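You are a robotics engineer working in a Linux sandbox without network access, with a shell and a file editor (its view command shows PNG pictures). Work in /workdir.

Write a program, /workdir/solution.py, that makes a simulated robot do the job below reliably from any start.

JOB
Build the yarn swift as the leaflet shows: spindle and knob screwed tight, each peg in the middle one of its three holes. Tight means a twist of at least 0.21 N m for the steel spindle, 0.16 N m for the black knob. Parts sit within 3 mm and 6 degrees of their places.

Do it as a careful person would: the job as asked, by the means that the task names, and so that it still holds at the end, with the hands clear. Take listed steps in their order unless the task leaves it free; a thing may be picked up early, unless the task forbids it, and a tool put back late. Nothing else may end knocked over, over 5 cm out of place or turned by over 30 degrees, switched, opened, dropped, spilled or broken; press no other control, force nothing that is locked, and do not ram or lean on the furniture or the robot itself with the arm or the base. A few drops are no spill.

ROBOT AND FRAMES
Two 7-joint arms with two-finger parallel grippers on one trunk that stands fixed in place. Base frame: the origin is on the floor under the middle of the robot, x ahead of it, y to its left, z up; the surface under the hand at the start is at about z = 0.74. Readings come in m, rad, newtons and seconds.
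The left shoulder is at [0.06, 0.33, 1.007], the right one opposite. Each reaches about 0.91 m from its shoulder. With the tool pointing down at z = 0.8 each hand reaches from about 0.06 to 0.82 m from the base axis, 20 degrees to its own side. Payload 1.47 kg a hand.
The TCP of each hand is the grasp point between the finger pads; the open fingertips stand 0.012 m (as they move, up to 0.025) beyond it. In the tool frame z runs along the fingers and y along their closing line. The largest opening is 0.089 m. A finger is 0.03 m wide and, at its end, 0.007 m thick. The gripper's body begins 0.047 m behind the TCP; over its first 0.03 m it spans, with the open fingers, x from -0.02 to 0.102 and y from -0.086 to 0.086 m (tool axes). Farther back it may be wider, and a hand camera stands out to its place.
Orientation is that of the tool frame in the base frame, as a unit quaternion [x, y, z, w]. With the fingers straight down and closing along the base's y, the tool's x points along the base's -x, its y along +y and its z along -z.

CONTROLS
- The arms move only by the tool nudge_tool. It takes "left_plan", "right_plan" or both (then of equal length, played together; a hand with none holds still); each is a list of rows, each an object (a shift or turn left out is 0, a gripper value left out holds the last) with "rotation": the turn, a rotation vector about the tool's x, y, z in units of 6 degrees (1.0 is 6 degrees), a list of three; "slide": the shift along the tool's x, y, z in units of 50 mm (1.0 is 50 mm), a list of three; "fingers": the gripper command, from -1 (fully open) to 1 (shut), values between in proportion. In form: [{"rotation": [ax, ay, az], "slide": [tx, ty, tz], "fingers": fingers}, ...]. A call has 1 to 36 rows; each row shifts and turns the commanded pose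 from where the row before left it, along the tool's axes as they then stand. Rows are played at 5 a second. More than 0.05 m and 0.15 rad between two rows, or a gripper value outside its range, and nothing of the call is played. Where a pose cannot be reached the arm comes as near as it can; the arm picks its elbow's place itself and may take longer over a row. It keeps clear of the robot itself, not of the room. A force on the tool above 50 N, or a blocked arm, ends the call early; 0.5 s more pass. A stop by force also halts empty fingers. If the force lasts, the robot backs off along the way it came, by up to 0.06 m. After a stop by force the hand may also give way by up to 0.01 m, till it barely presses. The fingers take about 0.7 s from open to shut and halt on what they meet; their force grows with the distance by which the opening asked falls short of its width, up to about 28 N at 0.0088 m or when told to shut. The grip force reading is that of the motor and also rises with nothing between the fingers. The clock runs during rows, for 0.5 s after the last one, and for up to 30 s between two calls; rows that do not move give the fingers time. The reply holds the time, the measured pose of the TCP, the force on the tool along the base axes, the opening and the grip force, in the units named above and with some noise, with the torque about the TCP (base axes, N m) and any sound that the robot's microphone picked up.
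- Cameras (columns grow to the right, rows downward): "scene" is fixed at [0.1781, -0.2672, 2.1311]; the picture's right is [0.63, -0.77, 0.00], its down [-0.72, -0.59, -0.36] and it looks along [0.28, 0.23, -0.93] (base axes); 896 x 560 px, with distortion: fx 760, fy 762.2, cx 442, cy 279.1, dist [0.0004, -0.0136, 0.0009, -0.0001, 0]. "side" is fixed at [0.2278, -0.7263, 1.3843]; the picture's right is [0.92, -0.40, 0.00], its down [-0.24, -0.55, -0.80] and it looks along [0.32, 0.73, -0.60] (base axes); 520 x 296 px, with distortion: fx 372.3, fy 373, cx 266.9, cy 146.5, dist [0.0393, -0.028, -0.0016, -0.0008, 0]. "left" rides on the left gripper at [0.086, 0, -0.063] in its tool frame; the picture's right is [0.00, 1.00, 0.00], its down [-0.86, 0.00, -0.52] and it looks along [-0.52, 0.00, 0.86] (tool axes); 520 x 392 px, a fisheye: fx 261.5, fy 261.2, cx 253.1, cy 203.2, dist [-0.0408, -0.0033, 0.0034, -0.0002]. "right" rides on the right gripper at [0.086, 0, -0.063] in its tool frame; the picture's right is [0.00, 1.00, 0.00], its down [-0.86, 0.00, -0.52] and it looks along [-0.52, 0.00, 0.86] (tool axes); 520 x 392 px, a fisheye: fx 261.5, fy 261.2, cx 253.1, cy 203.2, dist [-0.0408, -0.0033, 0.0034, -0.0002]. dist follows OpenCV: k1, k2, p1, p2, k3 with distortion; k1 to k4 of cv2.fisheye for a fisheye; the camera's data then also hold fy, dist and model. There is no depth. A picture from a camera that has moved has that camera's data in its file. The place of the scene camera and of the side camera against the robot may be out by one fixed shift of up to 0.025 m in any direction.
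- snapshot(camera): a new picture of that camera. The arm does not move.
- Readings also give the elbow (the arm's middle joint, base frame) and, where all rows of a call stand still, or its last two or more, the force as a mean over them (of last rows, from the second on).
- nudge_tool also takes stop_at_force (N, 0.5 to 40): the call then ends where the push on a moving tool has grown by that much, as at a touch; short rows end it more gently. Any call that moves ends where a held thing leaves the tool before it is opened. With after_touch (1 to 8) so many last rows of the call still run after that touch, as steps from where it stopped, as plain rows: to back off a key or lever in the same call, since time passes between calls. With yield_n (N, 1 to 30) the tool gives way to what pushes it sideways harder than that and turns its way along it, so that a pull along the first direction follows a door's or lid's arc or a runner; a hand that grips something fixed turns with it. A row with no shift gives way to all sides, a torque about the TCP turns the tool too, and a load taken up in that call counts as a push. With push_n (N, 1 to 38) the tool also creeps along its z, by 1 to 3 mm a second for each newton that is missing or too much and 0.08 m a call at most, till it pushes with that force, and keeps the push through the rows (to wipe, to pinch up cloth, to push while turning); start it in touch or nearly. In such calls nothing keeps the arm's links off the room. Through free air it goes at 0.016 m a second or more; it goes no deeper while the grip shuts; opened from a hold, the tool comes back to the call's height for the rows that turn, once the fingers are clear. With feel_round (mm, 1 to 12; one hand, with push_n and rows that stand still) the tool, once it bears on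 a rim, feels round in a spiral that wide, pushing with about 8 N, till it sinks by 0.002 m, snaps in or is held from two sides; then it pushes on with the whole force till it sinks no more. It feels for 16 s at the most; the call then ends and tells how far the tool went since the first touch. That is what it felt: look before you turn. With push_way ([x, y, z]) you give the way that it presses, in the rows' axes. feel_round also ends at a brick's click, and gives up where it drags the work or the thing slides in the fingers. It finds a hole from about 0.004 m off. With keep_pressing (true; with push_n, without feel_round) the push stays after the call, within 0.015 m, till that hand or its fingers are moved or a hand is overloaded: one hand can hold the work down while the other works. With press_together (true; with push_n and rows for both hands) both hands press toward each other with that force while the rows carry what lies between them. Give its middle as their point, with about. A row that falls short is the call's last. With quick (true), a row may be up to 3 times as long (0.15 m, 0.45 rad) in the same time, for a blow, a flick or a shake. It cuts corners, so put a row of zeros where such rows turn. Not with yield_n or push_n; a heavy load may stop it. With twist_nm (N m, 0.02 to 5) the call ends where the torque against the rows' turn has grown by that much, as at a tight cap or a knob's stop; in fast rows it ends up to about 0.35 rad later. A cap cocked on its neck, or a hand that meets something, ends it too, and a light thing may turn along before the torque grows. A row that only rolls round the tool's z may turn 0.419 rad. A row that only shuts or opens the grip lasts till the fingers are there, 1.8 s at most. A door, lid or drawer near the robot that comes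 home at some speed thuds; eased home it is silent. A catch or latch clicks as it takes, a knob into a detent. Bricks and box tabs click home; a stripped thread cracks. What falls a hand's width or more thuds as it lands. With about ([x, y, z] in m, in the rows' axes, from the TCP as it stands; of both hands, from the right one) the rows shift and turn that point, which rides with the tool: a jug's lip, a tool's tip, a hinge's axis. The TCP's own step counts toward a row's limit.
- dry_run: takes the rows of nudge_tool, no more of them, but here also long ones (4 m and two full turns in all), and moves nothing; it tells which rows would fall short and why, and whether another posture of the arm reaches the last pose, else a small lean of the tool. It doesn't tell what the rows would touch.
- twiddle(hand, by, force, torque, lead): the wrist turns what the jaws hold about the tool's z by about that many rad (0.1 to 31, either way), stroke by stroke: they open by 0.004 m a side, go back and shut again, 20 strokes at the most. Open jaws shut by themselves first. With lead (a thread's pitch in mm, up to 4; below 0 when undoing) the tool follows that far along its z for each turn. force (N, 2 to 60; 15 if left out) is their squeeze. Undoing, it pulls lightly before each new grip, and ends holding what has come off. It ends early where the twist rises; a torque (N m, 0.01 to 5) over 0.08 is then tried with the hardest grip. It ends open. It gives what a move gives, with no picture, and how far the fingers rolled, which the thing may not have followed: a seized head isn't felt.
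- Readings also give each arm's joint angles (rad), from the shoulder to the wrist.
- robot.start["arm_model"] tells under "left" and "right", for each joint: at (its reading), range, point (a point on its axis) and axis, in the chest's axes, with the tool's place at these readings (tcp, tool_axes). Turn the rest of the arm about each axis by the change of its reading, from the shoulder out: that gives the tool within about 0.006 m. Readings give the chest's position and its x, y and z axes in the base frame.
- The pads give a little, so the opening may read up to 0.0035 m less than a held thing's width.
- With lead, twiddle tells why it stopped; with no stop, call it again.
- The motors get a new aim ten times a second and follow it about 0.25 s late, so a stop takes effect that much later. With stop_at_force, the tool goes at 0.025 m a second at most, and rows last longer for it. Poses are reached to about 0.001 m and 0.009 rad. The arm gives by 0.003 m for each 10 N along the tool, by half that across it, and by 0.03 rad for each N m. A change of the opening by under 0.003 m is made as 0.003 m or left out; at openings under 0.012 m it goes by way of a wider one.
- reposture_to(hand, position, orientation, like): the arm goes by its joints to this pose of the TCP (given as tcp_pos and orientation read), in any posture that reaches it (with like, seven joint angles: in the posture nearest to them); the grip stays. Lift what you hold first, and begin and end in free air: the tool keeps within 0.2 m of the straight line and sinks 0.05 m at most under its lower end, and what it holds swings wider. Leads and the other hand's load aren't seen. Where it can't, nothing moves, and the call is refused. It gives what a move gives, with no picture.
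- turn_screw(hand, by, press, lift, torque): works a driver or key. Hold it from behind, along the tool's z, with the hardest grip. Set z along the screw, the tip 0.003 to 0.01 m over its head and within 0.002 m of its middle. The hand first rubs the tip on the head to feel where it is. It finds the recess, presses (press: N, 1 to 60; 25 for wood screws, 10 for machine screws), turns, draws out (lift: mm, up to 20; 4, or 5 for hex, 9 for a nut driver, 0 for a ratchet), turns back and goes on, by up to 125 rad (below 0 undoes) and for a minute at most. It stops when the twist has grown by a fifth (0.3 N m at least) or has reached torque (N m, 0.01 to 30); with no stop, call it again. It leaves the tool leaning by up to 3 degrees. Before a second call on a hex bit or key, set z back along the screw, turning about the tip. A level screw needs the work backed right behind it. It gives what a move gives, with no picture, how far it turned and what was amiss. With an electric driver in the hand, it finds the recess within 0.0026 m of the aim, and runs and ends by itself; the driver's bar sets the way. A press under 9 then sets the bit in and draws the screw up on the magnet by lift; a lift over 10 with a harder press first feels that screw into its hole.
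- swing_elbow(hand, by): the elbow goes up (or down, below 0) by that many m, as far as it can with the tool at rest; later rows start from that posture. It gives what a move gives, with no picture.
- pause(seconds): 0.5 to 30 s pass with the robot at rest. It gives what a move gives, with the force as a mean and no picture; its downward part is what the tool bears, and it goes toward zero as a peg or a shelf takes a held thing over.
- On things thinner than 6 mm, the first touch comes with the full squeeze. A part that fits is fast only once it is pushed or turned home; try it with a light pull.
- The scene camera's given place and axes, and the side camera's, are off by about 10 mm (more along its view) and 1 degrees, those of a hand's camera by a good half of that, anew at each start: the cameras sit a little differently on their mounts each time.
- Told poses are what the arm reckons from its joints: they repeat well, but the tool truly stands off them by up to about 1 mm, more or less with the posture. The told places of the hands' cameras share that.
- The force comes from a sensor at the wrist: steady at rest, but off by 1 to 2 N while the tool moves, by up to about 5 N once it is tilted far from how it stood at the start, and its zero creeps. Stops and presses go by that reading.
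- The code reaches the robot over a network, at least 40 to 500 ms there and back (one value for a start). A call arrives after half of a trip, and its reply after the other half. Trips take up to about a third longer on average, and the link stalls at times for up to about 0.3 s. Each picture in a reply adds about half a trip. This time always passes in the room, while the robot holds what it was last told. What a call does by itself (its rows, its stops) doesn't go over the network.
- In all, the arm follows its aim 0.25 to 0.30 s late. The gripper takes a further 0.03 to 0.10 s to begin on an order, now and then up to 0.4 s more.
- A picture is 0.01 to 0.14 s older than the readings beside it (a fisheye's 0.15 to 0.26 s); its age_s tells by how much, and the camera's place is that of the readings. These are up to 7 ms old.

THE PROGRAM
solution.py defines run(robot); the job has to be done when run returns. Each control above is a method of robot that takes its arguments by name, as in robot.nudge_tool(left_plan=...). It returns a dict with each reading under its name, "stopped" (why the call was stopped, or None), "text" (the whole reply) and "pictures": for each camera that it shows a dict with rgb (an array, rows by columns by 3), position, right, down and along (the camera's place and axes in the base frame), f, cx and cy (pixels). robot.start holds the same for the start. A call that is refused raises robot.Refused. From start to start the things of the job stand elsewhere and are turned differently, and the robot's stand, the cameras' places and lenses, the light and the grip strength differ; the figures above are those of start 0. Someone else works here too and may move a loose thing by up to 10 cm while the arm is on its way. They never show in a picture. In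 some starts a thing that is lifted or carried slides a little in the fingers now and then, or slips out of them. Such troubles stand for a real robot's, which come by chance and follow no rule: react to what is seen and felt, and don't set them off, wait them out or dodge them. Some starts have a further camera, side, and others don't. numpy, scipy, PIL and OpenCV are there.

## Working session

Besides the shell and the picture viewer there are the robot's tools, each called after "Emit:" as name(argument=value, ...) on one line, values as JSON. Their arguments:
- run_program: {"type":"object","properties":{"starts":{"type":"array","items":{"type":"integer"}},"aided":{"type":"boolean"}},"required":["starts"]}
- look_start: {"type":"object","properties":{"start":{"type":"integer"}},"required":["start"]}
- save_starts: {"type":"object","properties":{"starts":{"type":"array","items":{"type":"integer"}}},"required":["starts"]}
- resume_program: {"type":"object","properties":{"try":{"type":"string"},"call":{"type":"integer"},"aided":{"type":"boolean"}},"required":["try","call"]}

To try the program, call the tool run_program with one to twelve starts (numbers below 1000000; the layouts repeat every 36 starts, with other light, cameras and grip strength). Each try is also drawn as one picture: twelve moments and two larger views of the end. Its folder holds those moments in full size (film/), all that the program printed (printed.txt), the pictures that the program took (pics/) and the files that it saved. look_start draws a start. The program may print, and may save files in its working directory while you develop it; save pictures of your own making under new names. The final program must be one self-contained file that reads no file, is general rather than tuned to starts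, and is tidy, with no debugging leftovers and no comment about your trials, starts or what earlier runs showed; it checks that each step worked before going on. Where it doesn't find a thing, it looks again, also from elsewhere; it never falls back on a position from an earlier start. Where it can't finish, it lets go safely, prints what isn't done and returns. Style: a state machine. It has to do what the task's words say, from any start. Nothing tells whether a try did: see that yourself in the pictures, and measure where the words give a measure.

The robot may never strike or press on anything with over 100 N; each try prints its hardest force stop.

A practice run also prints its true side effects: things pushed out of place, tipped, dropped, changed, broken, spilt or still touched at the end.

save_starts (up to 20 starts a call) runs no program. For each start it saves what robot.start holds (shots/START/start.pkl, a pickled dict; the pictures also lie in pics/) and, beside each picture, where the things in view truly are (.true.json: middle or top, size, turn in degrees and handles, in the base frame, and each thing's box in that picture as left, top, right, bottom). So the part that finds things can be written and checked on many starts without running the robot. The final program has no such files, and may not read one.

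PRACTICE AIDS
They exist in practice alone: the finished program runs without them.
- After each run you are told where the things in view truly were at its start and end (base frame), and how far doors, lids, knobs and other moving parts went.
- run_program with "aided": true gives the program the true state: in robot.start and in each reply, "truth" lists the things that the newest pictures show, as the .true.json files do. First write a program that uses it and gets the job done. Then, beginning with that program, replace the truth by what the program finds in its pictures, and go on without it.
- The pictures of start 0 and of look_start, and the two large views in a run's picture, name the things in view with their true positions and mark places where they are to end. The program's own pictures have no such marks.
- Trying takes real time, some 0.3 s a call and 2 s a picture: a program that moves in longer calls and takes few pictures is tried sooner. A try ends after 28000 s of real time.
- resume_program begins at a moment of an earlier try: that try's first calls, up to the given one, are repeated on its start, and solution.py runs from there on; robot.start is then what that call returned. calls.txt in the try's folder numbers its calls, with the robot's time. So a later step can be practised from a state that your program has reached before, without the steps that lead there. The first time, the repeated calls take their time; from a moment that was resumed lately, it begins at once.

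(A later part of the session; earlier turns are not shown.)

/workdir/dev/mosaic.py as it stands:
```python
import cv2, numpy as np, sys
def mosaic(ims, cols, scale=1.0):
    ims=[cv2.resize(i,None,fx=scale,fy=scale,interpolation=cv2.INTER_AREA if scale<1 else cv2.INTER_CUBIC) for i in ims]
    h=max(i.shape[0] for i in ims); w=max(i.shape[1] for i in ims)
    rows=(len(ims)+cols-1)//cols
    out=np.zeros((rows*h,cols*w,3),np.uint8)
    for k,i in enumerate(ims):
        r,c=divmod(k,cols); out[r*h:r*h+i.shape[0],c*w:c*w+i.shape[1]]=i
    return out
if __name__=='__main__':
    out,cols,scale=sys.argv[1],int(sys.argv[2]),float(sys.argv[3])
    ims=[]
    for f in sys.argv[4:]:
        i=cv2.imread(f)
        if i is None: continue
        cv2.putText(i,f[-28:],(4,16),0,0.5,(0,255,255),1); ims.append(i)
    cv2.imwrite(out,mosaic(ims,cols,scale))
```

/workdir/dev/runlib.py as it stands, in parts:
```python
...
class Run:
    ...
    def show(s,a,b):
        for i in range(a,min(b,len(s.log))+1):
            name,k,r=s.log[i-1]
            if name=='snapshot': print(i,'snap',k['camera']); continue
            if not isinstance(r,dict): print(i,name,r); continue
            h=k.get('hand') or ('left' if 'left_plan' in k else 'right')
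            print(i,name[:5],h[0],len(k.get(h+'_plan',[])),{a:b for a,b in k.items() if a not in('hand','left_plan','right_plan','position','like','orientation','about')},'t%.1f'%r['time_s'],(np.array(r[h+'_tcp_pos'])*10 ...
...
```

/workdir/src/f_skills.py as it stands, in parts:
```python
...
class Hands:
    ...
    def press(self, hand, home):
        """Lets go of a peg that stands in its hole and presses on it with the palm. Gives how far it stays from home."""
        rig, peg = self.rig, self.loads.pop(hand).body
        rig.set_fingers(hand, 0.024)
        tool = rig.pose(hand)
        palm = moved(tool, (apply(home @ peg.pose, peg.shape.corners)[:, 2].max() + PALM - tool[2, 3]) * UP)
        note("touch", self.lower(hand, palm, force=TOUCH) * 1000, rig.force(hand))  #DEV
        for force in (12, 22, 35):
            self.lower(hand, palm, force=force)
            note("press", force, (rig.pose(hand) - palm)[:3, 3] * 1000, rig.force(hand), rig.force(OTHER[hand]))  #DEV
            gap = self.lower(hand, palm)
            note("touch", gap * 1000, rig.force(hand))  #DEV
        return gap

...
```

```bash
cd /workdir && cat src/g_*.py; cat dev/build.py; cat dev/runlib.py; cat tmp/x.py; ls dev
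```

```text
# ---------------------------------------------------------------------------------------------
# The state machine
# ---------------------------------------------------------------------------------------------

class State(Enum):
    SURVEY = auto()
    NEXT_STEP = auto()
    CLEAR_WAY = auto()
    TURN_ARMS = auto()
    FETCH = auto()
    MOUNT = auto()
    CHECK = auto()
    TIGHTEN = auto()
    INSPECT = auto()
    RECOVER = auto()
    GIVE_UP = auto()
    DONE = auto()


PEG_STATION = 115 * DEG
MOST_MISHAPS = 5


class Builder(Hands):
    """Each state is the method of its name, which gives the next state."""

    def __init__(self, robot):
        super().__init__(robot)
        self.step = STEPS[0]
        self.transfer = None
        self.turning = 0.0
        self.mishaps = Counter()
        self.trouble = ""

    def run(self, state=State.SURVEY):
        while state is not State.DONE:
            mark(self, state)  #DEV
            try:
                state = getattr(self, f"on_{state.name.lower()}")()
            except Mishap as mishap:
                self.trouble = f"{self.step.name}: {mishap}"
                self.mishaps[self.step] += 1
                print(self.trouble)
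                state = State.RECOVER if self.mishaps[self.step] <= MOST_MISHAPS else State.GIVE_UP

    def on_survey(self):
        rig, scene = self.rig, self.scene
        for hand in HANDS:
            rig.reposture(hand, self.parking(hand))
        views = self.survey()
        known = []
        for kind in BARS:
            known.append(part(kind, candidates(kind, np.eye(4), views, known, WHOLE_TABLE, TABLE, 1)[0]))
        rig.mounts = calibrate(views, known, rig.mounts)
        scene.loose = known
        block = search_block(views, scene.bodies())
        scene.socketed = {part("peg", np.eye(4)): socket for socket in PEG_SOCKETS}
        scene.loose += scene.socketed
        scene.set_block(block)
        scene.fixtures["leaflet"] = search_leaflet(views, scene.bodies())
        for kind in ("spacer", "ring", "ring", "knob"):
            scene.loose.append(search(kind, ATTITUDES[kind][:1], views, scene.bodies(), most=1))
        scene.loose.append(search_spindle_at(block, views, scene.bodies()))
        scene.clutter = search_clutter(views, scene.bodies())
        points = np.vstack([scene.area] + [body.skin()[:, :2] for body in scene.loose])
        scene.area = np.array([points.min(0), points.max(0)])
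        scene.swift = scene.choose_site()
        note("site", scene.swift.centre, np.degrees(scene.swift.yaws["beech foot"]))  #DEV
        return State.NEXT_STEP

    def peg_hand(self):
        return "left" if self.scene.fixtures["block"].place[1] > self.scene.swift.centre[1] else "right"

    def peg_turn(self, step):
        """How far the arms must turn, clockwise where it is far, to bring a peg's hole to its station."""
        swift = self.scene.swift
        angle = SIDE[self.peg_hand()] * PEG_STATION - bearing(swift.seat(step)[:3, 3] - swift.centre)
        return wrap(angle + 135 * DEG) - 135 * DEG

    def arms_offset(self):
        """How far the arms must turn to stand to the feet as in the leaflet."""
        yaws = self.scene.swift.yaws
        return wrap(yaws["beech foot"] + STEP["beech arm"].angle - yaws["beech arm"] + 60 * DEG, np.pi) - 60 * DEG

    def on_next_step(self):
        scene, swift = self.scene, self.scene.swift
        for step in swift.fitted:
            if step.kind in ("spindle", "knob") and step not in swift.tight:
                self.step = step
                self.turning = wrap(self.arms_offset(), np.pi / 2) if step.kind == "knob" else 0.0
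                return State.TURN_ARMS if abs(self.turning) > 6 * DEG else State.TIGHTEN
        pending = [step for step in STEPS if step not in swift.fitted]
        if not pending:
            self.turning = self.arms_offset()
            return State.TURN_ARMS if abs(self.turning) > 3 * DEG else State.INSPECT
        self.step = pending[0]
        if self.step.kind == "peg":
            self.step = max(pending, key=self.peg_turn)
            self.turning = self.peg_turn(self.step)
            if abs(self.turning) > 20 * DEG:
                return State.TURN_ARMS
        if scene.in_the_way(swift, self.step):
            return State.CLEAR_WAY
        body, seat = scene.part_for(self.step), swift.seat(self.step)
        if self.step is STEPS[0] and np.allclose(body.pose, seat, atol=1e-4):
            scene.remove(body)
            swift.add(self.step)
            return State.NEXT_STEP
        return State.FETCH

    def plan_aside(self, body, for_both=False):
        """A transfer that lays the part on a free spot, as near as can be to its usual attitude."""
        scene, planner = self.scene, self.planner(targets=[body])
        room = FEET_ROOM if body.kind in ("spacer", "spindle", "beech arm", "walnut foot") else ARMS_ROOM
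        for attitude in ATTITUDES[body.kind]:
            spots = planner.free_spots(body, attitude, scene.area, scene.swift.centre, room + 0.012, for_both)
            if transfer := planner.carry(body, GRIPS[body.kind], np.eye(4), spots):
                return transfer
        return None

    def lay_aside(self, body, transfer):
        self.pick(body, transfer.take)
        self.scene.loose.append(self.put_down(transfer.give, np.eye(4)))

    def on_clear_way(self):
        for body in sorted(self.scene.in_the_way(self.scene.swift, self.step), key=lambda body: body.shape.radius):
            if transfer := self.plan_aside(body):
                note("aside", body.kind, transfer.take.hand, transfer.cost, transfer.give.variant[:2, 3])  #DEV
                self.lay_aside(body, transfer)
                return State.NEXT_STEP
        raise Mishap("the parts in the way cannot be moved")

    def plan_fetch(self, body):
        step, planner = self.step, self.planner(targets=[body])
        seat = moved(self.scene.swift.seat(step), step.drive * UP * (step.kind != "peg"))
        grips = [grip for grip in GRIPS[body.kind] if grip.mounts]
        hands = [self.peg_hand()] if step.kind == "peg" else HANDS
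        options = {"rise": step.entry - step.home + 0.03}
        if step.kind in ("spindle", "knob"):
            options["sequel"] = lambda tool: [tool @ turn(z=angle) for angle in np.arange(0.5, 4.1, 0.5)]
        return (planner.carry(body, grips, seat, symmetries(body.kind), hands, **options)
                or planner.hand_over(body, grips, seat, symmetries(body.kind), hands, **options))

    def on_fetch(self):
        body = self.scene.part_for(self.step)
        self.transfer = transfer = self.plan_fetch(body)
        if transfer is None:
            if transfer := self.plan_aside(body, for_both=True):
                note("regrasp", body.kind, transfer.take.hand, transfer.cost, transfer.give.variant[:2, 3])  #DEV
                self.lay_aside(body, transfer)
                return State.NEXT_STEP
            raise Mishap(f"there is no way to grip the {body.kind}")
        note("plan", transfer.take.hand, transfer.give.hand, transfer.take.cost, transfer.take.grip.cost, transfer.give.cost, transfer.take.opening * 1000)  #DEV
        self.pick(body, transfer.take)
        if transfer.receiver:
            self.hand_over(transfer)
        return State.MOUNT

    def on_mount(self):
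        step, swift, give = self.step, self.scene.swift, self.transfer.give
        if step is STEPS[0]:
            self.put_down(give, swift.seat(step))
            swift.add(step)
            return State.CHECK
        holder = self.hold_arm(OTHER[give.hand]) if step.kind == "peg" else None
        home = self.line_up(give.hand, step, give.variant)
        if holder:
            self.let_in(give.hand, home, step.drive, step.drive - 4 * MM, 8)
            self.press(give.hand, home)
        else:
            self.let_in(give.hand, moved(home, step.drive * UP), step.entry - step.home - step.drive)
        if step.kind in ("spindle", "knob"):
            self.screw_in(give.hand, step)
        self.release(give.hand, max(give.opening, 0.04 if holder else 0.0), (0.09 if holder else 0.06) * UP)
        swift.add(step)
        if holder:
            self.release(holder.hand, holder.opening)
        return State.CHECK

    def hold_arm(self, hand):
        """Grips the far end of the arm that takes the peg, so that it cannot tip."""
        swift, step = self.scene.swift, self.step
        arm = swift.bodies()[step.on].pose
        stance = self.planner(hand, ROTOR).hold([hand], ARM_HOLDS, arm, [turn(z=step.angle + np.pi)])
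        if stance is None:
            raise Mishap("there is no way to hold the arm")
        self.hold_swift(stance, step.on)
        return stance

    def on_check(self):
        swift, view = self.scene.swift, self.rig.look(self.transfer.give.hand)
        self.sight_swift([view], spun=self.step.drive > 0)
        body = swift.bodies()[self.step.name]
        match = fit(body, [view], self.scene.bodies(but=[self.step.name]), (0.7, 0.7, 3, 0, 0, 0), reaches=(5, 4, 3, 3))
        note("check", (match.body.place - body.place) * 1000, match.share, match.count, match.shown)  #DEV
        return State.NEXT_STEP

    def plan_tightening(self):
        """A stance that holds a foot, the foot's name, and a stance of the other hand that turns the screw."""
        step, swift, plans = self.step, self.scene.swift, []
        bodies, grips = swift.bodies(), COLLAR_HOLDS if step.kind == "spindle" else GRIPS["knob"][:1]
        for name in FEET:
            planner = self.planner(targets=[name])
            for hand, end in itertools.product(HANDS, symmetries(name)):
                if holder := planner.hold([hand], FOOT_HOLDS, bodies[name].pose, [end]):
                    holding = Body("gripper", gripper(holder.opening), holder.tool(bodies[name].pose))
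                    worker = self.planner(targets=[step.name], extra=[holding]).hold(
                        [OTHER[hand]], grips, bodies[step.name].pose, symmetries(step.kind),
                        sequel=lambda tool: arc(tool, swift.centre, -1.0, 0.26))
                    if worker:
                        apart = norm(apply(worker.tool(bodies[step.name].pose), [0, 0, -0.25]) - apply(holding.pose, [0, 0, -0.25]))
                        plans.append((holder.cost + worker.cost + 30 * max(0.3 - apart, 0), holder, name, worker))
        if not plans:
            raise Mishap("there is no way to hold the feet")
        note("tighten plan", min(plan[0] for plan in plans), len(plans))  #DEV
        return min(plans, key=lambda plan: plan[0])[1:]

    def on_tighten(self):
        rig, swift = self.rig, self.scene.swift
        holder, foot, worker = self.plan_tightening()
        self.park(worker.hand)
        self.hold_swift(holder, foot)
        for _ in range(12):
            self.hold_swift(worker, self.step.name)
            tight = self.turn_about(worker.hand, swift.centre, -0.85, 0.04, twist_nm=TIGHT)
            note("torque", tight, rig.torque(worker.hand, swift.centre), rig.torque(holder.hand, swift.centre), rig.force(worker.hand), rig.readings["stopped"])  #DEV
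            if tight:
                self.turn_about(worker.hand, swift.centre, -0.08, 0.03)
                note("more", rig.torque(worker.hand, swift.centre), rig.torque(holder.hand, swift.centre))  #DEV
            self.release(worker.hand, worker.opening)
            if tight:
                swift.tight.add(self.step)
                break
        self.park(worker.hand)
        self.release(holder.hand, holder.opening)
        if self.step not in swift.tight:
            raise Mishap("it does not get tight")
        return State.NEXT_STEP

    def on_turn_arms(self):
        swift, planner = self.scene.swift, self.planner(targets=ROTOR)
        bodies = swift.bodies()
        for angle in self.turning * np.array([1, 0.5, 0.25]):
            stances = {name: planner.hold(HANDS, ARM_HOLDS, bodies[name].pose, symmetries(name),
                                          sequel=lambda tool: arc(tool, swift.centre, angle, 0.15)) for name in ARMS}
            if name := min(filter(stances.get, stances), key=lambda name: stances[name].cost, default=None):
                break
        else:
            raise Mishap("there is no way to turn the arms")
        stance = stances[name]
        note("turn", name, stance.hand, stance.cost, np.degrees(angle))  #DEV
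        self.park(OTHER[stance.hand])
        yaw = swift.yaws[name]
        self.hold_swift(stance, name)
        angle += yaw - swift.yaws[name]
        self.turn_about(stance.hand, swift.centre, angle, 0.08)
        note("turned", self.rig.torque(stance.hand, swift.centre), self.rig.force(stance.hand))  #DEV
        swift.spin(ARMS, angle)
        self.release(stance.hand, stance.opening)
        self.sight_swift([self.rig.look(stance.hand)])
        return State.NEXT_STEP

    def on_inspect(self):
        self.sight_swift(self.look_at(self.scene.swift.centre + 0.1 * UP, 2))
        for hand in HANDS:
            self.park(hand)
        print("The swift is built.")
        return State.DONE

    def on_recover(self):
        return State.GIVE_UP

    def on_give_up(self):
        print("Not done")
        return State.DONE


def run(robot):
    Builder(robot).run()
"""build.py final | dev [extra.py] | resume RUN CALL [extra.py]"""
import sys,glob,re,pickle,zlib,base64
src=''.join(open(f).read() for f in sorted(glob.glob('/workdir/src/[a-z]_*.py')))
mode=sys.argv[1]
if mode=='final': out=''.join(l for l in src.splitlines(True) if not l.rstrip().endswith('#DEV'))
else:
    out=src+open('/workdir/dev/devtail.py').read(); rest=sys.argv[2:]
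    if mode=='resume':
        start,log,marks=pickle.load(open(f'/workdir/runs/{rest[0]}/log.pkl','rb'))
        n,state,blob=[m for m in marks if m[0]==int(rest[1])][0]
        first={k:start[k] for k in ('arm_model','chest axes','chest position')}; first['pictures']={h:{k:v for k,v in start['pictures'][h].items() if k!='rgb'} for h in ('left','right')}
        out+='\nDEV["resume"]=%r\n'%base64.b64encode(zlib.compress(pickle.dumps((first,state,blob)))); rest=rest[2:]; calls=open(f'/workdir/runs/{sys.argv[2]}/calls.txt').read().splitlines(); print('resume at',n,state,'-> call',n+len(calls)-len(log))
    for f in rest: out+='\n'+open(f).read()
open('/workdir/solution.py','w').write(out); compile(out,'solution.py','exec'); print(len(out.splitlines()),'lines')
from lib import *
import built
class Run:
    def __init__(s,name):
        s.start,s.log,s.marks=pickle.load(open(f'/workdir/runs/{name}/log.pkl','rb'))
    def builder(s,n):
        """state at the last mark at or before call n"""
        m=[m for m in s.marks if m[0]<=n][-1]
        class F: start=s.start; Refused=KeyError
        if 'rgb' not in F.start['pictures']['left']: pass
        b=restore(F,m[2]); b.rig.readings=s.readings(m[0]); return b
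    def readings(s,n):
        for name,k,r in s.log[:n][::-1]:
            if name!='snapshot' and isinstance(r,dict): return r
        return s.start
    def view(s,n,mounts=None):
        """n: 1-based call number of a snapshot"""
        name,k,r=s.log[n-1]; assert name=='snapshot',name; h=k['camera']; rd=s.readings(n)
        mounts=mounts or s.builder(max(n,s.marks[min(1,len(s.marks)-1)][0])).rig.mounts
        return View(r['pictures'][h],h,mounts[h],[Body('gripper',gripper(rd[x+'_gripper_width']),tool(rd,x)) for x in HANDS])
    def truth(s,n,name):
        return [t for t in s.log[n-1][2].get('truth',[]) if NAMES.get(t['name'],t['name'])==name]
    def show(s,a,b):
        for i in range(a,min(b,len(s.log))+1):
            name,k,r=s.log[i-1]
            if name=='snapshot': print(i,'snap',k['camera']); continue
            if not isinstance(r,dict): print(i,name,r); continue
            h=k.get('hand') or ('left' if 'left_plan' in k else 'right')
            print(i,name[:5],h[0],len(k.get(h+'_plan',[])),{a:b for a,b in k.items() if a not in('hand','left_plan','right_plan','position','like','orientation','about')},'t%.1f'%r['time_s'],(np.array(r[h+'_tcp_pos'])*1000).round(1),'F',r[h+'_contact_force'],'M',r[h+'_moment'],'w%.1f'%(r[h+'_gripper_width']*1000),r['stopped'] or '')
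def sheet(R,ns,bodies=None,s=1.3,out='tmp/a.png',cols=2):
    ims=[]
    for n in ns:
        v=R.view(n); b=R.builder(n); bs=bodies or b.scene.bodies(); im=drawfit(v,bs,s); cv2.putText(im,'%d %s'%(n,v.hand),(5,20),0,0.6,(0,255,255),2); ims.append(im)
    while len(ims)%cols: ims.append(ims[0]*0)
    cv2.imwrite(out,np.vstack([np.hstack(ims[i:i+cols]) for i in range(0,len(ims),cols)]))
def zoom(v,bodies,centre,half=55,s=5,others=None):
    im=drawfit(v,bodies,s,others); c=(v.pixels(centre)*s).astype(int); h=half*s
    im=cv2.copyMakeBorder(im,h,h,h,h,0); return im[c[1]:c[1]+2*h,c[0]:c[0]+2*h]
def _h(b, state):
    if state is State.TURN_ARMS and b.step.name == "peg 3": raise KeyError("stop")
DEV["hook"] = _h
ba1.py
build.py
cam.py
colstat.py
crop.py
devtail.py
expA.py
expB.py
expC.py
explib.py
head.py
head2.py
kin.py
layouts.py
lib.py
meas.py
mosaic.py
ov1.py
plansim.py
runlib.py
showlog.py
startmodel.py
t1.py
t10.py
t11.py
t12.py
t2.py
t20.py
t21.py
t22.py
t3.py
t4.py
t5.py
t6.py
t7.py
t8.py
t9.py
truth.py
```

```bash
cd /workdir && cat dev/devtail.py; cat dev/plansim.py; cat dev/lib.py; cat runs/023_start0/notes.txt | tail -60; ls runs
```

```text
# ---- development wrapper (never in the final program) ----
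import pickle, time, traceback, base64, zlib
DEV = {"log": [], "marks": [], "notes": [], "resume": None, "quiet": False, "hook": None}


def _fmt(v):
    if isinstance(v, (float, np.floating)): return "%.2f" % v
    if isinstance(v, np.ndarray): return "[" + " ".join("%.1f" % a if abs(a) >= 1 or a == 0 else "%.2f" % a for a in v.ravel()) + "]"
    return str(v)


def note(*a):
    DEV["notes"].append("   %d " % len(DEV["log"]) + " ".join(map(_fmt, a)))
    if DEV.get("echo"): print(DEV["notes"][-1])


def truth_note(rig, body):
    """how far the estimate is from the truth (aided runs)"""
    if not DEV["log"]: return
    T = [t for t in DEV["log"][-1][2].get("truth", []) if "centre" in t and body.kind in t["name"] and (body.kind != "peg" or "block" not in t["name"])]
    if T:
        t = min(T, key=lambda t: norm(body.middle - t["centre"])); d = (body.middle - t["centre"]) * 1000
        if norm(d) > 1.6: note("  ERR", body.kind, d, "tilt", t["tilt"], np.degrees(lean(body.pose)))


def _freeze(b):
    return pickle.dumps(_plain({k: v for k, v in vars(b).items() if k != "rig"} | {"mounts": b.rig.mounts}, {}))


def _plain(o, memo):
    if isinstance(o, Shape): return ("@shape", next(k for k, s in SHAPES.items() if s is o))
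    if isinstance(o, Step): return ("@step", o.name)
    if isinstance(o, Enum): return ("@state", o.name)
    if isinstance(o, Counter): return ("@counter", [(_plain(k, memo), v) for k, v in o.items()])
    if isinstance(o, dict): return ("@dict", [(_plain(k, memo), _plain(v, memo)) for k, v in o.items()])
    if isinstance(o, (list, set, tuple)): return ("@" + type(o).__name__, [_plain(v, memo) for v in o])
    if type(o).__name__ == "View": return None
    if hasattr(o, "__dict__"):
        if id(o) in memo: return ("@ref", memo[id(o)])
        memo[id(o)] = n = len(memo)
        return ("@obj", type(o).__name__, n, _plain(vars(o), memo))
    return o


def _thaw(o, memo):
    if not isinstance(o, tuple): return o
    t = o[0]
    if t == "@shape": return SHAPES[o[1]]
    if t == "@step": return STEP[o[1]]
    if t == "@state": return State[o[1]]
    if t == "@counter": return Counter({_thaw(k, memo): v for k, v in o[1]})
    if t == "@dict": return {_thaw(k, memo): _thaw(v, memo) for k, v in o[1]}
    if t == "@ref": return memo[o[1]]
    if t == "@obj":
        c = globals()[o[1]]
        x = memo[o[2]] = Scene() if c is Scene else object.__new__(c)
        vars(x).update(_thaw(o[3], memo)); return x
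    return {"@list": list, "@set": set, "@tuple": tuple}[t](_thaw(v, memo) for v in o[1])


def mark(b, state):
    DEV["marks"].append((len(DEV["log"]), state.name, _freeze(b)))
    if state is not State.NEXT_STEP:
        DEV["notes"].append("%d t=%.0f %s %s" % (len(DEV["log"]), b.rig.readings.get("time_s", 0), state.name, b.step.name))
        if DEV.get("echo"): print(DEV["notes"][-1])
    if DEV["hook"]: DEV["hook"](b, state)


def restore(robot, blob):
    b = Builder(robot); d = _thaw(pickle.loads(blob), {})
    b.rig.mounts = d.pop("mounts"); vars(b).update(d); return b


class Logger:
    def __init__(s, robot, start): s.robot, s.start, s.Refused = robot, start, robot.Refused
    def __getattr__(s, name):
        def f(**k):
            try: r = getattr(s.robot, name)(**k)
            except s.Refused as e:
                DEV["log"].append((name, k, str(e))); note("REFUSED", name, e); raise
            DEV["log"].append((name, k, r))
            for line in r["text"].split("\n"):
                if any(w in line for w in ("heard", "out of reach", "left the tool", "blocked", "fell short", "kept clear")): note("!!", line[:200])
            return r
        return f


def run(robot):
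    t0 = time.time(); start = robot.start
    if DEV["resume"]:
        first, state, blob = pickle.loads(zlib.decompress(base64.b64decode(DEV["resume"])))
        start = {**first, **{k: v for k, v in start.items() if k != "pictures"}}
    try:
        lg = Logger(robot, start)
        if DEV["resume"]:
            lg.start = {**start, **lg.pause(seconds=0.5), "pictures": first["pictures"]}
            b = restore(lg, blob)
            DEV.get("main", lambda b, s: b.run(s))(b, State[state])
        else: Builder(lg).run()
    except Exception:
        print(traceback.format_exc()[-700:])
    finally:
        print("calls", len(DEV["log"]), "real %.0f" % (time.time() - t0))
        open("notes.txt", "w").write("\n".join(DEV["notes"]) + "\n")
        pickle.dump((start, DEV["log"], DEV["marks"]), open("log.pkl", "wb"))
"""Kinematic dry run of the planner on the 36 true layouts (no vision, no physics)."""
from lib import *
import built, truth as TR
K14=pickle.load(open('/workdir/tmp/known014.pkl','rb'))
def scene_of(n):
    T=TR.truth(n); sc=Scene(); pegs=[np.array(t['centre']) for t in T if t['name']=='wooden peg']
    key='/workdir/runs/014_start%d'%n
    if key in K14:
        for k,p in K14[key]:
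            if k in('block','leaflet'): sc.fixtures[k]=part(k,p)
            elif k!='peg': sc.loose.append(part(k,p))
    else:
        for t in T:
            k=NAMES.get(t['name'],t['name'])
            if k in SHAPES and k not in('peg','block','leaflet') and 'centre' in t:
                c=t['centre']
                if k=='spindle':
                    p=turn(z=t['yaw']*DEG+np.pi/2)@resting(k,ATTITUDES[k][0]); p=moved(p,[c[0],c[1],TABLE])
                else: p=shift(c[0],c[1],TABLE)@turn(z=t['yaw']*DEG)
                sc.loose.append(part(k,p))
        y=[t['yaw'] for t in T if t['name']=='wooden peg'][0]*DEG; y=wrap(y,np.pi/2); c=np.mean(pegs,0)+0.025*level(y)
        sc.fixtures['block']=part('block',shift(c[0],c[1],TABLE)@turn(z=y))
        sp=[b for b in sc.loose if b.kind=='spindle']
        if sp and overlap(sp[0],sc.fixtures['block'])>0.002: sp[0].pose=turned_about(sp[0].pose,sp[0].middle,np.pi)
        sc.fixtures['leaflet']=part('leaflet',shift(max(0.79,max(b.skin()[:,0].max() for b in sc.loose if abs(b.middle[1])<0.3)+0.02),0,TABLE)@turn(y=LEAFLET_LEAN))
    sc.socketed={part('peg',np.eye(4)):s for s in PEG_SOCKETS}; sc.loose+=sc.socketed; sc.set_block(sc.fixtures['block'])
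    pts=np.vstack([sc.area]+[b.skin()[:,:2] for b in sc.loose]); sc.area=np.array([pts.min(0),pts.max(0)])
    return sc
class Fake:
    Refused=KeyError
    def __init__(s,n): s.start=TR.start(n)
class Sim(Builder):
    def say(s,x): s.out.append(x)
    def lay_aside(s,body,t):
        s.scene.remove(body); s.scene.loose.append(body.at(t.give.variant)); s.say('ASIDE(%s %.1f g%d)'%(body.kind,t.cost,GRIPS[body.kind].index(t.take.grip)))
    def pick(s,body,st):
        s.scene.remove(body)
        if body.kind=="spindle": s.say("g%d o%d c%.1f"%(GRIPS["spindle"].index(st.grip),st.opening*1000,st.cost))
    def hand_over(s,t): s.say('H%.2f'%t.meeting[2,3])
    def on_mount(s):
        t=s.transfer; s.say('%s:%s%.1f'%(''.join(w[:2] for w in s.step.name.split()),t.give.hand[0],t.cost))
        if s.step.kind=='peg':
            s.parked=set(HANDS); st=s.hold_arm(OTHER[t.give.hand]); s.say('h%.1f'%st.cost)
        s.scene.swift.add(s.step); return State.DONE if s.step.name==STOP else State.NEXT_STEP
    def hold_swift(s,*a): pass
    def park(s,h): pass
    def turn_about(s,*a,**k): return True
    def release(s,*a): pass
    def sight_swift(s,v): pass
    def on_inspect(s): return State.DONE
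def simulate(n,edit=None):
    b=Sim(Fake(n)); b.out=[]; b.parked=set(HANDS); b.rig.look=lambda h:None; b.rig.readings=dict(b.rig.readings,stopped=None)
    b.scene=scene_of(n); kinds=[x.kind for x in b.scene.loose]
    if len(kinds)<13: return print(n,'incomplete truth')
    b.scene.swift=b.scene.choose_site(); t0=time.time(); DEV['notes'].clear()
    if edit: edit(b)
    b.run(State.NEXT_STEP)
    extra=[' '.join(l.split()[1:]) .replace('tighten plan','T').replace('turn ','').replace(' arm','') for l in DEV['notes'] if 'tighten plan' in l or ' turn ' in l]
    print(n,b.scene.swift.centre[:2].round(2),' '.join(b.out),'|' ,'; '.join(extra) if VERB else '','%.0fs'%(time.time()-t0),flush=True)
VERB=False; import os; STOP=os.environ.get('STOP')
if __name__=='__main__':
    VERB=len(sys.argv)<6
    for n in map(int,sys.argv[1:]): simulate(n)
import sys,pickle,glob,time,types; sys.path.insert(0,'/workdir/dev')
from mosaic import mosaic
_src=''.join(open(f).read() for f in sorted(glob.glob('/workdir/src/[a-z]_*.py')))+open('/workdir/dev/devtail.py').read()
open('/workdir/tmp/built.py','w').write(_src); sys.path.insert(0,'/workdir/tmp')
from built import *
np.set_printoptions(precision=3,suppress=True,linewidth=170)
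def tool(r,h): return pose(Rotation.from_quat(r[h+'_orientation']).as_matrix(),r[h+'_tcp_pos'])
def mkview(e,mounts=None):
    return View(e[2],e[1],told_mount(e[2],tool(e[3],e[1])) if mounts is None else mounts[e[1]],[Body('gripper',gripper(e[3][h+'_gripper_width']),tool(e[3],h)) for h in HANDS])
NAMES={'wooden spacer':'spacer','brass bearing ring':'ring','steel spindle':'spindle','black knob':'knob','peg block':'block','wooden peg':'peg'}
def truths(L):
    out=[]
    for e in L:
        for t in e[4] or []:
            if 'centre' in t and not any(o[0]==NAMES.get(t['name'],t['name']) and norm(o[1]-t['centre'])<0.01 for o in out): out.append((NAMES.get(t['name'],t['name']),np.array(t['centre']),t['yaw'],t['tilt']))
    return out
def drawfit(view,bodies,s=1.5,others=None,gamma=0.8):
    im=cv2.resize(np.uint8(255*(view.rgb[...,::-1]/255)**gamma),None,fx=s,fy=s,interpolation=cv2.INTER_CUBIC)
    for b in bodies:
        t=trace(view,b,[o for o in (others if others is not None else bodies) if o is not b],3)
        if not t: continue
        px=view.pixels(apply(b.pose,t.points)); m=t.misses(b.pose)
        for p,f,d in zip(px,t.found,m):
            cv2.circle(im,tuple(int(v) for v in ((p+.5)*s-.5)*16),14,(0,255,0) if f and abs(d)<1 else (0,255,255) if f and abs(d)<1.8 else (0,0,255),-1,cv2.LINE_AA,4)
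    return im
1 t=669 MOUNT peg 1
   3 swift [-0.61 -1.0 -0.00] 0.80 [92.2 -176.4 114.7 -154.8]
   5 grip 27.90 28.40 [0.90 0.0 0.80]
   7 load [-0.97 0.02 -0.01] [-0.05 -0.15 -0.00] 1.00 15
   7 swift [1.1 0.89 -0.00] 0.81 [92.2 -176.5 114.7 -155.0]
   7 aim beech arm [-1.1 -0.48 -0.00] 0.98 118
   11 gap 8.01 [0.0 0.80 -0.10]
   13 touch -70.90 [-0.30 0.90 0.50]
   14 press 12 [0.10 0.0 -70.8] [0.0 0.80 0.70] [1.0 0.0 1.2]
   15 touch -70.80 [-0.30 1.2 0.50]
   16 press 22 [-0.40 0.60 -70.7] [-0.30 0.60 0.60] [1.0 0.10 1.1]
   17 touch -71.90 [-0.20 0.90 0.80]
   18 press 35 [0.20 -0.30 -71.9] [0.10 0.70 0.70] [1.0 0.10 1.1]
   19 touch -72.00 [0.0 1.0 0.60]
21 t=704 CHECK peg 1
   22 swift [0.08 -0.34 -0.00] 0.67 [91.9 -176.7 114.5 -155.2]
   22 check [-0.70 -0.77 8.6] 1.00 45 45
22 t=704 TURN_ARMS peg 2
   22 turn walnut arm left 1.62 -89.81
   25 swift [0.62 -0.89 -0.00] 0.96 [92.6 -176.6 114.5 -155.0]
   28 grip 27.90 27.70 [-0.40 0.70 1.3]
   29 turned 0.06 [-1.1 -0.50 0.70]
   31 swift [0.10 0.07 -0.00] 0.85 [91.9 -176.5 24.5 115.1]
31 t=728 FETCH peg 2
   31 plan left left 1.36 0.00 0.87 44.00
   33 sight block [-0.77 0.34 -0.00] 0.99 107
   35 grip 13.50 27.90 [-0.60 1.0 0.90]
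36 t=740 MOUNT peg 2
   38 swift [-1.5 -0.19 -0.00] 0.82 [91.9 -176.9 26.5 115.1]
   41 grip 27.90 28.20 [1.2 0.0 0.90]
   43 load [-0.48 -0.06 -0.00] [-0.08 -0.08 -0.00] 0.82 15
   43 swift [2.0 0.38 -0.00] 0.76 [91.7 -176.7 25.7 114.6]
   43 aim walnut arm [-0.29 -0.99 -0.00] 0.82 129
   46 gap 11.60 [-1.1 0.90 0.80]
   48 gap 12.80 [-0.80 1.1 1.5]
   50 gap 6.50 [-0.80 0.70 1.4]
   52 touch -74.50 [-0.70 0.70 1.0]
   53 press 12 [0.0 0.10 -74.5] [-0.40 0.80 1.1] [1.1 -0.20 1.2]
   54 touch -74.50 [-0.50 0.70 1.1]
   55 press 22 [0.0 0.10 -74.5] [-0.30 0.50 0.80] [1.1 -0.30 1.2]
   56 touch -74.50 [-0.70 0.90 0.80]
   57 press 35 [0.0 0.10 -74.5] [-0.50 0.60 0.90] [1.1 -0.10 1.2]
   58 touch -74.50 [-0.70 0.50 0.90]
60 t=780 CHECK peg 2
   61 swift [-1.1 -0.02 -0.00] 0.52 [91.7 -176.8 25.3 114.4]
   61 check [-0.80 -1.2 6.3] 1.00 43 43
61 t=780 TURN_ARMS peg 3
003_start3
004_start3
005_start3
006_start3
007_start3
008_start3
009_start3
010_start3
011_start3
012_start3
013_start3
014_start0
014_start11
014_start12
014_start2
014_start20
014_start22
014_start25
014_start31
014_start33
014_start34
014_start7
014_start8
015_start0
016_start0
017_start0
018_start0
019_start0
020_start0
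021_start0
022_start0
023_start0
```

```bash
cd /workdir && cat runs/023_start0/printed.txt | tail -20; ls runs/023_start0; grep -n "torque\|more" runs/0{15,16,17,18,19,20,21,22}_start0/notes.txt | head -60
```

```text
DEV.get("main", lambda b, s: b.run(s))(b, State[state])
    ~~~~~~~~~~~~~~~~~~~~~~~~~~~~~~~~~~~~~~^^^^^^^^^^^^^^^^^
  File "solution.py", line 2126, in <lambda>
    DEV.get("main", lambda b, s: b.run(s))(b, State[state])
                                 ~~~~~^^^
  File "solution.py", line 1784, in run
    mark(self, state)  #DEV
    ~~~~^^^^^^^^^^^^^
  File "solution.py", line 2094, in mark
    if DEV["hook"]: DEV["hook"](b, state)
                    ~~~~~~~~~~~^^^^^^^^^^
  File "solution.py", line 2138, in _h
    if state is State.TURN_ARMS and b.step.name == "peg 3": raise KeyError("stop")
                                                            ^^^^^^^^^^^^^^^^^^^^^^
KeyError: 'stop'

calls 61 real 270
calls.txt
film
film.png
log.pkl
notes.txt
pics
printed.txt
solution.py
runs/019_start0/notes.txt:7:   11 torque True 0.02 0.00 [1.0 -0.20 0.30] stopped in row 4 (left hand): the torque grew by the amount asked; the commanded pose is now the measured one
runs/019_start0/notes.txt:8:   12 more 0.29 -0.14
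runs/021_start0/notes.txt:83:   111 torque True -0.10 0.12 [1.7 -0.80 0.70] stopped in row 3 (right hand): the torque grew by the amount asked; the commanded pose is now the measured one
runs/021_start0/notes.txt:84:   112 more 0.23 -0.19
```

```bash
cd /workdir && sed -i 's/\[:, 2\].max() + PALM - tool\[2, 3\]/[:, 2].max() - PALM - tool[2, 3]/' src/f_skills.py && python3 dev/build.py resume 021_start0 127 tmp/x.py
```

```text
resume at 127 MOUNT -> call 275
2139 lines
```

Emit:
resume_program(try="021_start0", call=275, aided=true)

```text
start 0: the program ran to its end; ended at 795 s after 61 calls; force stops 0; side effects: none; picture: runs/024_start0/film.png
truly, at the start (base frame, m): beech foot middle [0.536, 0.083, 0.753], turned 84.0 degrees; walnut foot middle [0.576, -0.118, 0.753], turned -43.0 degrees; beech arm middle [0.453, 0.344, 0.749], turned 92.0 degrees; walnut arm middle [0.359, 0.085, 0.749], turned -82.0 degrees; wooden spacer middle [0.446, -0.134, 0.753], turned 60.0 degrees; brass bearing ring middle [0.67, -0.304, 0.744], turned -159.0 degrees; brass bearing ring middle [0.713, 0.011, 0.744], turned -55.0 degrees; wooden peg middle [0.563, 0.324, 0.798], turned 67.0 degrees; wooden peg middle [0.544, 0.278, 0.798], turned 67.0 degrees; wooden peg middle [0.609, 0.305, 0.798], turned 67.0 degrees; wooden peg middle [0.59, 0.258, 0.798], turned 67.0 degrees; steel spindle middle [0.765, 0.212, 0.751], turned -73.0 degrees; black knob middle [0.608, -0.397, 0.75], turned 164.0 degrees; peg block middle [0.6, 0.281, 0.753], turned -113.0 degrees
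truly, at the end (base frame, m): beech foot middle [0.496, 0.032, 0.753], turned 92.0 degrees; walnut foot middle [0.496, 0.032, 0.753], turned 3.0 degrees; beech arm middle [0.496, 0.032, 0.825], turned 25.0 degrees; walnut arm middle [0.496, 0.032, 0.825], turned 115.0 degrees; wooden spacer middle [0.496, 0.032, 0.795], turned -13.0 degrees; brass bearing ring middle [0.496, 0.032, 0.838], turned 77.0 degrees; wooden peg middle [0.563, 0.324, 0.798], turned 67.0 degrees; wooden peg middle [0.45, 0.129, 0.868], turned 26.0 degrees; wooden peg middle [0.609, 0.305, 0.798], turned 67.0 degrees; wooden peg middle [0.594, 0.076, 0.868], turned -65.0 degrees; steel spindle middle [0.496, 0.032, 0.799], turned -91.0 degrees; black knob middle [0.496, 0.032, 0.853], turned -3.0 degrees; peg block middle [0.599, 0.282, 0.753], turned -113.0 degrees; leaflet middle [0.894, 0.02, 0.873], turned -91.0 degrees
DEV.get("main", lambda b, s: b.run(s))(b, State[state])
    ~~~~~~~~~~~~~~~~~~~~~~~~~~~~~~~~~~~~~~^^^^^^^^^^^^^^^^^
  File "solution.py", line 2126, in <lambda>
    DEV.get("main", lambda b, s: b.run(s))(b, State[state])
                                 ~~~~~^^^
  File "solution.py", line 1784, in run
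    mark(self, state)  #DEV
    ~~~~^^^^^^^^^^^^^
  File "solution.py", line 2094, in mark
    if DEV["hook"]: DEV["hook"](b, state)
                    ~~~~~~~~~~~^^^^^^^^^^
  File "solution.py", line 2138, in _h
    if state is State.TURN_ARMS and b.step.name == "peg 3": raise KeyError("stop")
                                                            ^^^^^^^^^^^^^^^^^^^^^^
KeyError: 'stop'

calls 61 real 286
```

```bash
cd /workdir && grep -v swift runs/024_start0/notes.txt; cd dev; python3 -c "
from runlib import *
R=Run('024_start0'); R.show(8,22); R.show(43,61)"
```

```text
1 t=669 MOUNT peg 1
   5 grip 27.90 28.40 [0.90 0.10 0.90]
   7 load [-0.87 -0.01 -0.01] [-0.06 -0.13 -0.00] 1.00 13
   7 aim beech arm [-0.91 -0.62 -0.00] 0.98 116
   12 gap 8.91 [-0.50 0.90 0.40]
   14 touch 9.60 [-0.40 0.70 1.1]
   15 press 12 [3.3 -1.8 1.4] [-0.30 1.5 2.3] [0.70 -0.30 1.9]
   16 touch 0.90 [-0.80 0.90 1.8]
   17 press 22 [2.6 0.20 -2.7] [-3.1 6.0 19.4] [0.20 -0.50 7.1]
   18 touch -2.40 [-1.3 2.1 3.9]
   19 press 35 [4.2 1.5 -5.5] [-6.3 10.7 26.0] [0.40 -1.8 7.8]
   20 touch -4.80 [-2.4 3.9 5.0]
22 t=713 CHECK peg 1
   23 check [0.29 -1.5 -5.9] 0.92 34 37
23 t=713 TURN_ARMS peg 2
   23 turn walnut arm left 1.64 -90.30
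   28 grip 27.90 27.90 [-0.30 0.80 0.90]
   29 turned 0.05 [-1.9 1.4 1.1]
31 t=735 FETCH peg 2
   31 plan left left 1.36 0.00 0.87 44.00
   33 sight block [-0.92 0.18 -0.00] 0.99 107
   35 grip 13.50 27.90 [-0.50 0.60 1.1]
36 t=748 MOUNT peg 2
   41 grip 27.90 27.70 [1.2 -0.10 1.0]
   43 load [-0.57 -0.05 -0.00] [-0.07 -0.09 -0.00] 0.80 13
   43 aim walnut arm [0.05 -1.3 -0.00] 0.85 134
   48 gap 11.80 [-0.80 0.80 0.80]
   50 gap 10.70 [-1.0 0.90 0.60]
   52 touch 10.90 [-0.40 0.70 0.80]
   53 press 12 [0.60 -0.60 -0.10] [-0.60 1.2 2.7] [1.0 -0.10 2.1]
   54 touch -0.90 [-0.90 1.1 2.4]
   55 press 22 [3.2 1.3 -3.7] [-3.7 7.0 17.9] [0.40 -0.70 5.7]
   56 touch -3.20 [-2.0 2.3 3.9]
   57 press 35 [4.4 1.7 -6.8] [-7.0 12.0 25.5] [0.90 -3.0 6.8]
   58 touch -6.90 [-5.6 12.6 25.2]
60 t=795 CHECK peg 2
   61 check [-1.3 -3.3 -2.4] 0.73 33 43
61 t=795 TURN_ARMS peg 3
8 nudge l 1 {} t685.2 [448.  133.6 912.9] F [-0.2, 0.7, 0.7] M [-0.1, -0.05, -0.01] w13.5 
9 nudge l 3 {} t686.5 [448.  134.6 899. ] F [-0.4, 0.8, 0.7] M [-0.12, -0.07, -0.01] w13.5 
10 nudge l 3 {} t687.7 [448.7 133.9 900.1] F [-0.4, 0.9, 0.6] M [-0.12, -0.08, -0.01] w13.5 
11 nudge l 3 {} t689.0 [447.9 134.7 900.3] F [-0.2, 0.9, 0.6] M [-0.12, -0.04, 0.0] w13.5 
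12 nudge l 21 {'stop_at_force': 8} t692.2 [448.8 134.4 888.5] F [-0.5, 0.9, 0.4] M [-0.12, -0.1, -0.01] w13.5 stopped in row 13 (left hand): the force on the tool changed by as much as was asked; the commanded pose now lies on the row's line, as far along as the tool got
13 nudge l 1 {} t693.2 [448.8 134.4 888.5] F [-0.7, 1.0, 0.7] M [-0.13, -0.12, 0.0] w24.3 
14 nudge l 12 {'stop_at_force': 3.0} t695.0 [448.  134.2 875.1] F [-0.4, 0.7, 1.1] M [-0.11, -0.07, -0.01] w24.3 stopped in row 6 (left hand): the force on the tool changed by as much as was asked; the commanded pose now lies on the row's line, as far along as the tool got
15 nudge l 12 {'stop_at_force': 12} t698.1 [452.1 132.6 866.9] F [-0.3, 1.5, 2.3] M [-0.14, -0.02, 0.01] w24.3 stopped in row 12 (left hand): the force on the tool changed by as much as was asked; the commanded pose now lies on the row's line, as far along as the tool got
16 nudge l 6 {'stop_at_force': 3.0} t699.6 [449.5 134.1 866.4] F [-0.8, 0.9, 1.8] M [-0.1, -0.09, 0.0] w24.3 stopped in row 4 (left hand): the force on the tool changed by as much as was asked; the commanded pose now lies on the row's line, as far along as the tool got
17 nudge l 8 {'stop_at_force': 22} t701.9 [451.4 134.6 862.8] F [-3.1, 6.0, 19.4] M [-0.38, -0.09, -0.02] w24.3 
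18 nudge l 4 {'stop_at_force': 3.0} t703.2 [450.  134.7 863.1] F [-1.3, 2.1, 3.9] M [-0.16, -0.09, -0.01] w24.3 stopped in row 4 (left hand): the force on the tool changed by as much as was asked; the commanded pose now lies on the row's line, as far along as the tool got
19 nudge l 7 {'stop_at_force': 35} t705.3 [453.  135.9 860. ] F [-6.3, 10.7, 26.0] M [-0.6, -0.17, -0.03] w24.3 
20 nudge l 2 {'stop_at_force': 3.0} t706.5 [451.5 136.3 860.7] F [-2.4, 3.9, 5.0] M [-0.32, -0.14, -0.01] w24.3 stopped in row 2 (left hand): the force on the tool changed by as much as was asked; the commanded pose now lies on the row's line, as far along as the tool got
21 nudge l 10 {} t710.2 [451.8 135.7 949.9] F [-0.2, 0.8, 0.6] M [-0.11, -0.04, -0.01] w40.5 
22 nudge r 9 {} t712.9 [557.3 -98.  916.8] F [1.2, 0.1, 0.8] M [-0.01, 0.17, -0.03] w57.6 
43 snap left
44 nudge l 1 {} t764.3 [449.  133.1 912.3] F [-0.9, 0.6, 0.9] M [-0.08, -0.15, -0.01] w13.5 
45 nudge l 3 {} t765.6 [449.5 131.6 897.9] F [-0.9, 0.9, 0.9] M [-0.11, -0.15, 0.0] w13.5 
46 nudge l 3 {} t766.8 [449.8 132.9 899.4] F [-0.9, 0.6, 0.6] M [-0.07, -0.14, -0.01] w13.5 
47 nudge l 3 {} t768.1 [448.8 132.  898.3] F [-0.5, 0.7, 0.6] M [-0.09, -0.09, -0.01] w13.5 
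48 nudge l 20 {'stop_at_force': 8} t770.9 [449.5 133.  890.4] F [-0.8, 0.8, 0.8] M [-0.05, -0.06, -0.01] w13.5 stopped in row 11 (left hand): the force on the tool changed by as much as was asked; the commanded pose now lies on the row's line, as far along as the tool got
49 nudge l 1 {} t771.8 [450.2 132.1 894.9] F [-0.6, 0.7, 1.0] M [-0.09, -0.1, -0.01] w13.5 
50 nudge l 18 {'stop_at_force': 8} t774.1 [449.8 132.6 889.3] F [-1.0, 0.9, 0.6] M [-0.07, -0.07, -0.02] w13.5 stopped in row 8 (left hand): the force on the tool changed by as much as was asked; the commanded pose now lies on the row's line, as far along as the tool got
51 nudge l 1 {} t775.1 [449.8 132.6 889.3] F [-0.6, 0.5, 1.0] M [-0.07, -0.11, -0.01] w24.3 
52 nudge l 12 {'stop_at_force': 3.0} t777.0 [450.4 132.3 876.4] F [-0.4, 0.7, 0.8] M [-0.08, -0.07, 0.0] w24.3 stopped in row 6 (left hand): the force on the tool changed by as much as was asked; the commanded pose now lies on the row's line, as far along as the tool got
53 nudge l 13 {'stop_at_force': 12} t780.2 [450.4 132.  865.4] F [-0.6, 1.2, 2.7] M [-0.11, -0.07, 0.0] w24.3 stopped in row 13 (left hand): the force on the tool changed by as much as was asked; the commanded pose now lies on the row's line, as far along as the tool got
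54 nudge l 5 {'stop_at_force': 3.0} t781.7 [448.5 133.1 864.6] F [-0.9, 1.1, 2.4] M [-0.1, -0.13, 0.0] w24.3 stopped in row 4 (left hand): the force on the tool changed by as much as was asked; the commanded pose now lies on the row's line, as far along as the tool got
55 nudge l 7 {'stop_at_force': 22} t783.8 [453.  133.9 861.8] F [-3.7, 7.0, 17.9] M [-0.44, -0.17, -0.01] w24.3 
56 nudge l 3 {'stop_at_force': 3.0} t785.2 [450.6 133.9 862.3] F [-2.0, 2.3, 3.9] M [-0.18, -0.16, -0.02] w24.3 stopped in row 3 (left hand): the force on the tool changed by as much as was asked; the commanded pose now lies on the row's line, as far along as the tool got
57 nudge l 7 {'stop_at_force': 35} t787.3 [454.2 134.3 858.7] F [-7.0, 12.0, 25.5] M [-0.68, -0.32, -0.02] w24.3 
58 nudge l 1 {'stop_at_force': 3.0} t788.1 [450.4 133.8 858.6] F [-5.6, 12.6, 25.2] M [-0.74, -0.35, 0.03] w24.3 
59 nudge l 10 {} t791.9 [447.5 128.6 935.5] F [-0.7, 0.9, 0.8] M [-0.11, -0.12, -0.01] w40.5 
60 nudge r 8 {} t794.6 [557.7 -97.6 914. ] F [1.2, -0.1, 0.7] M [0.02, 0.17, -0.03] w57.6 
61 snap left
```

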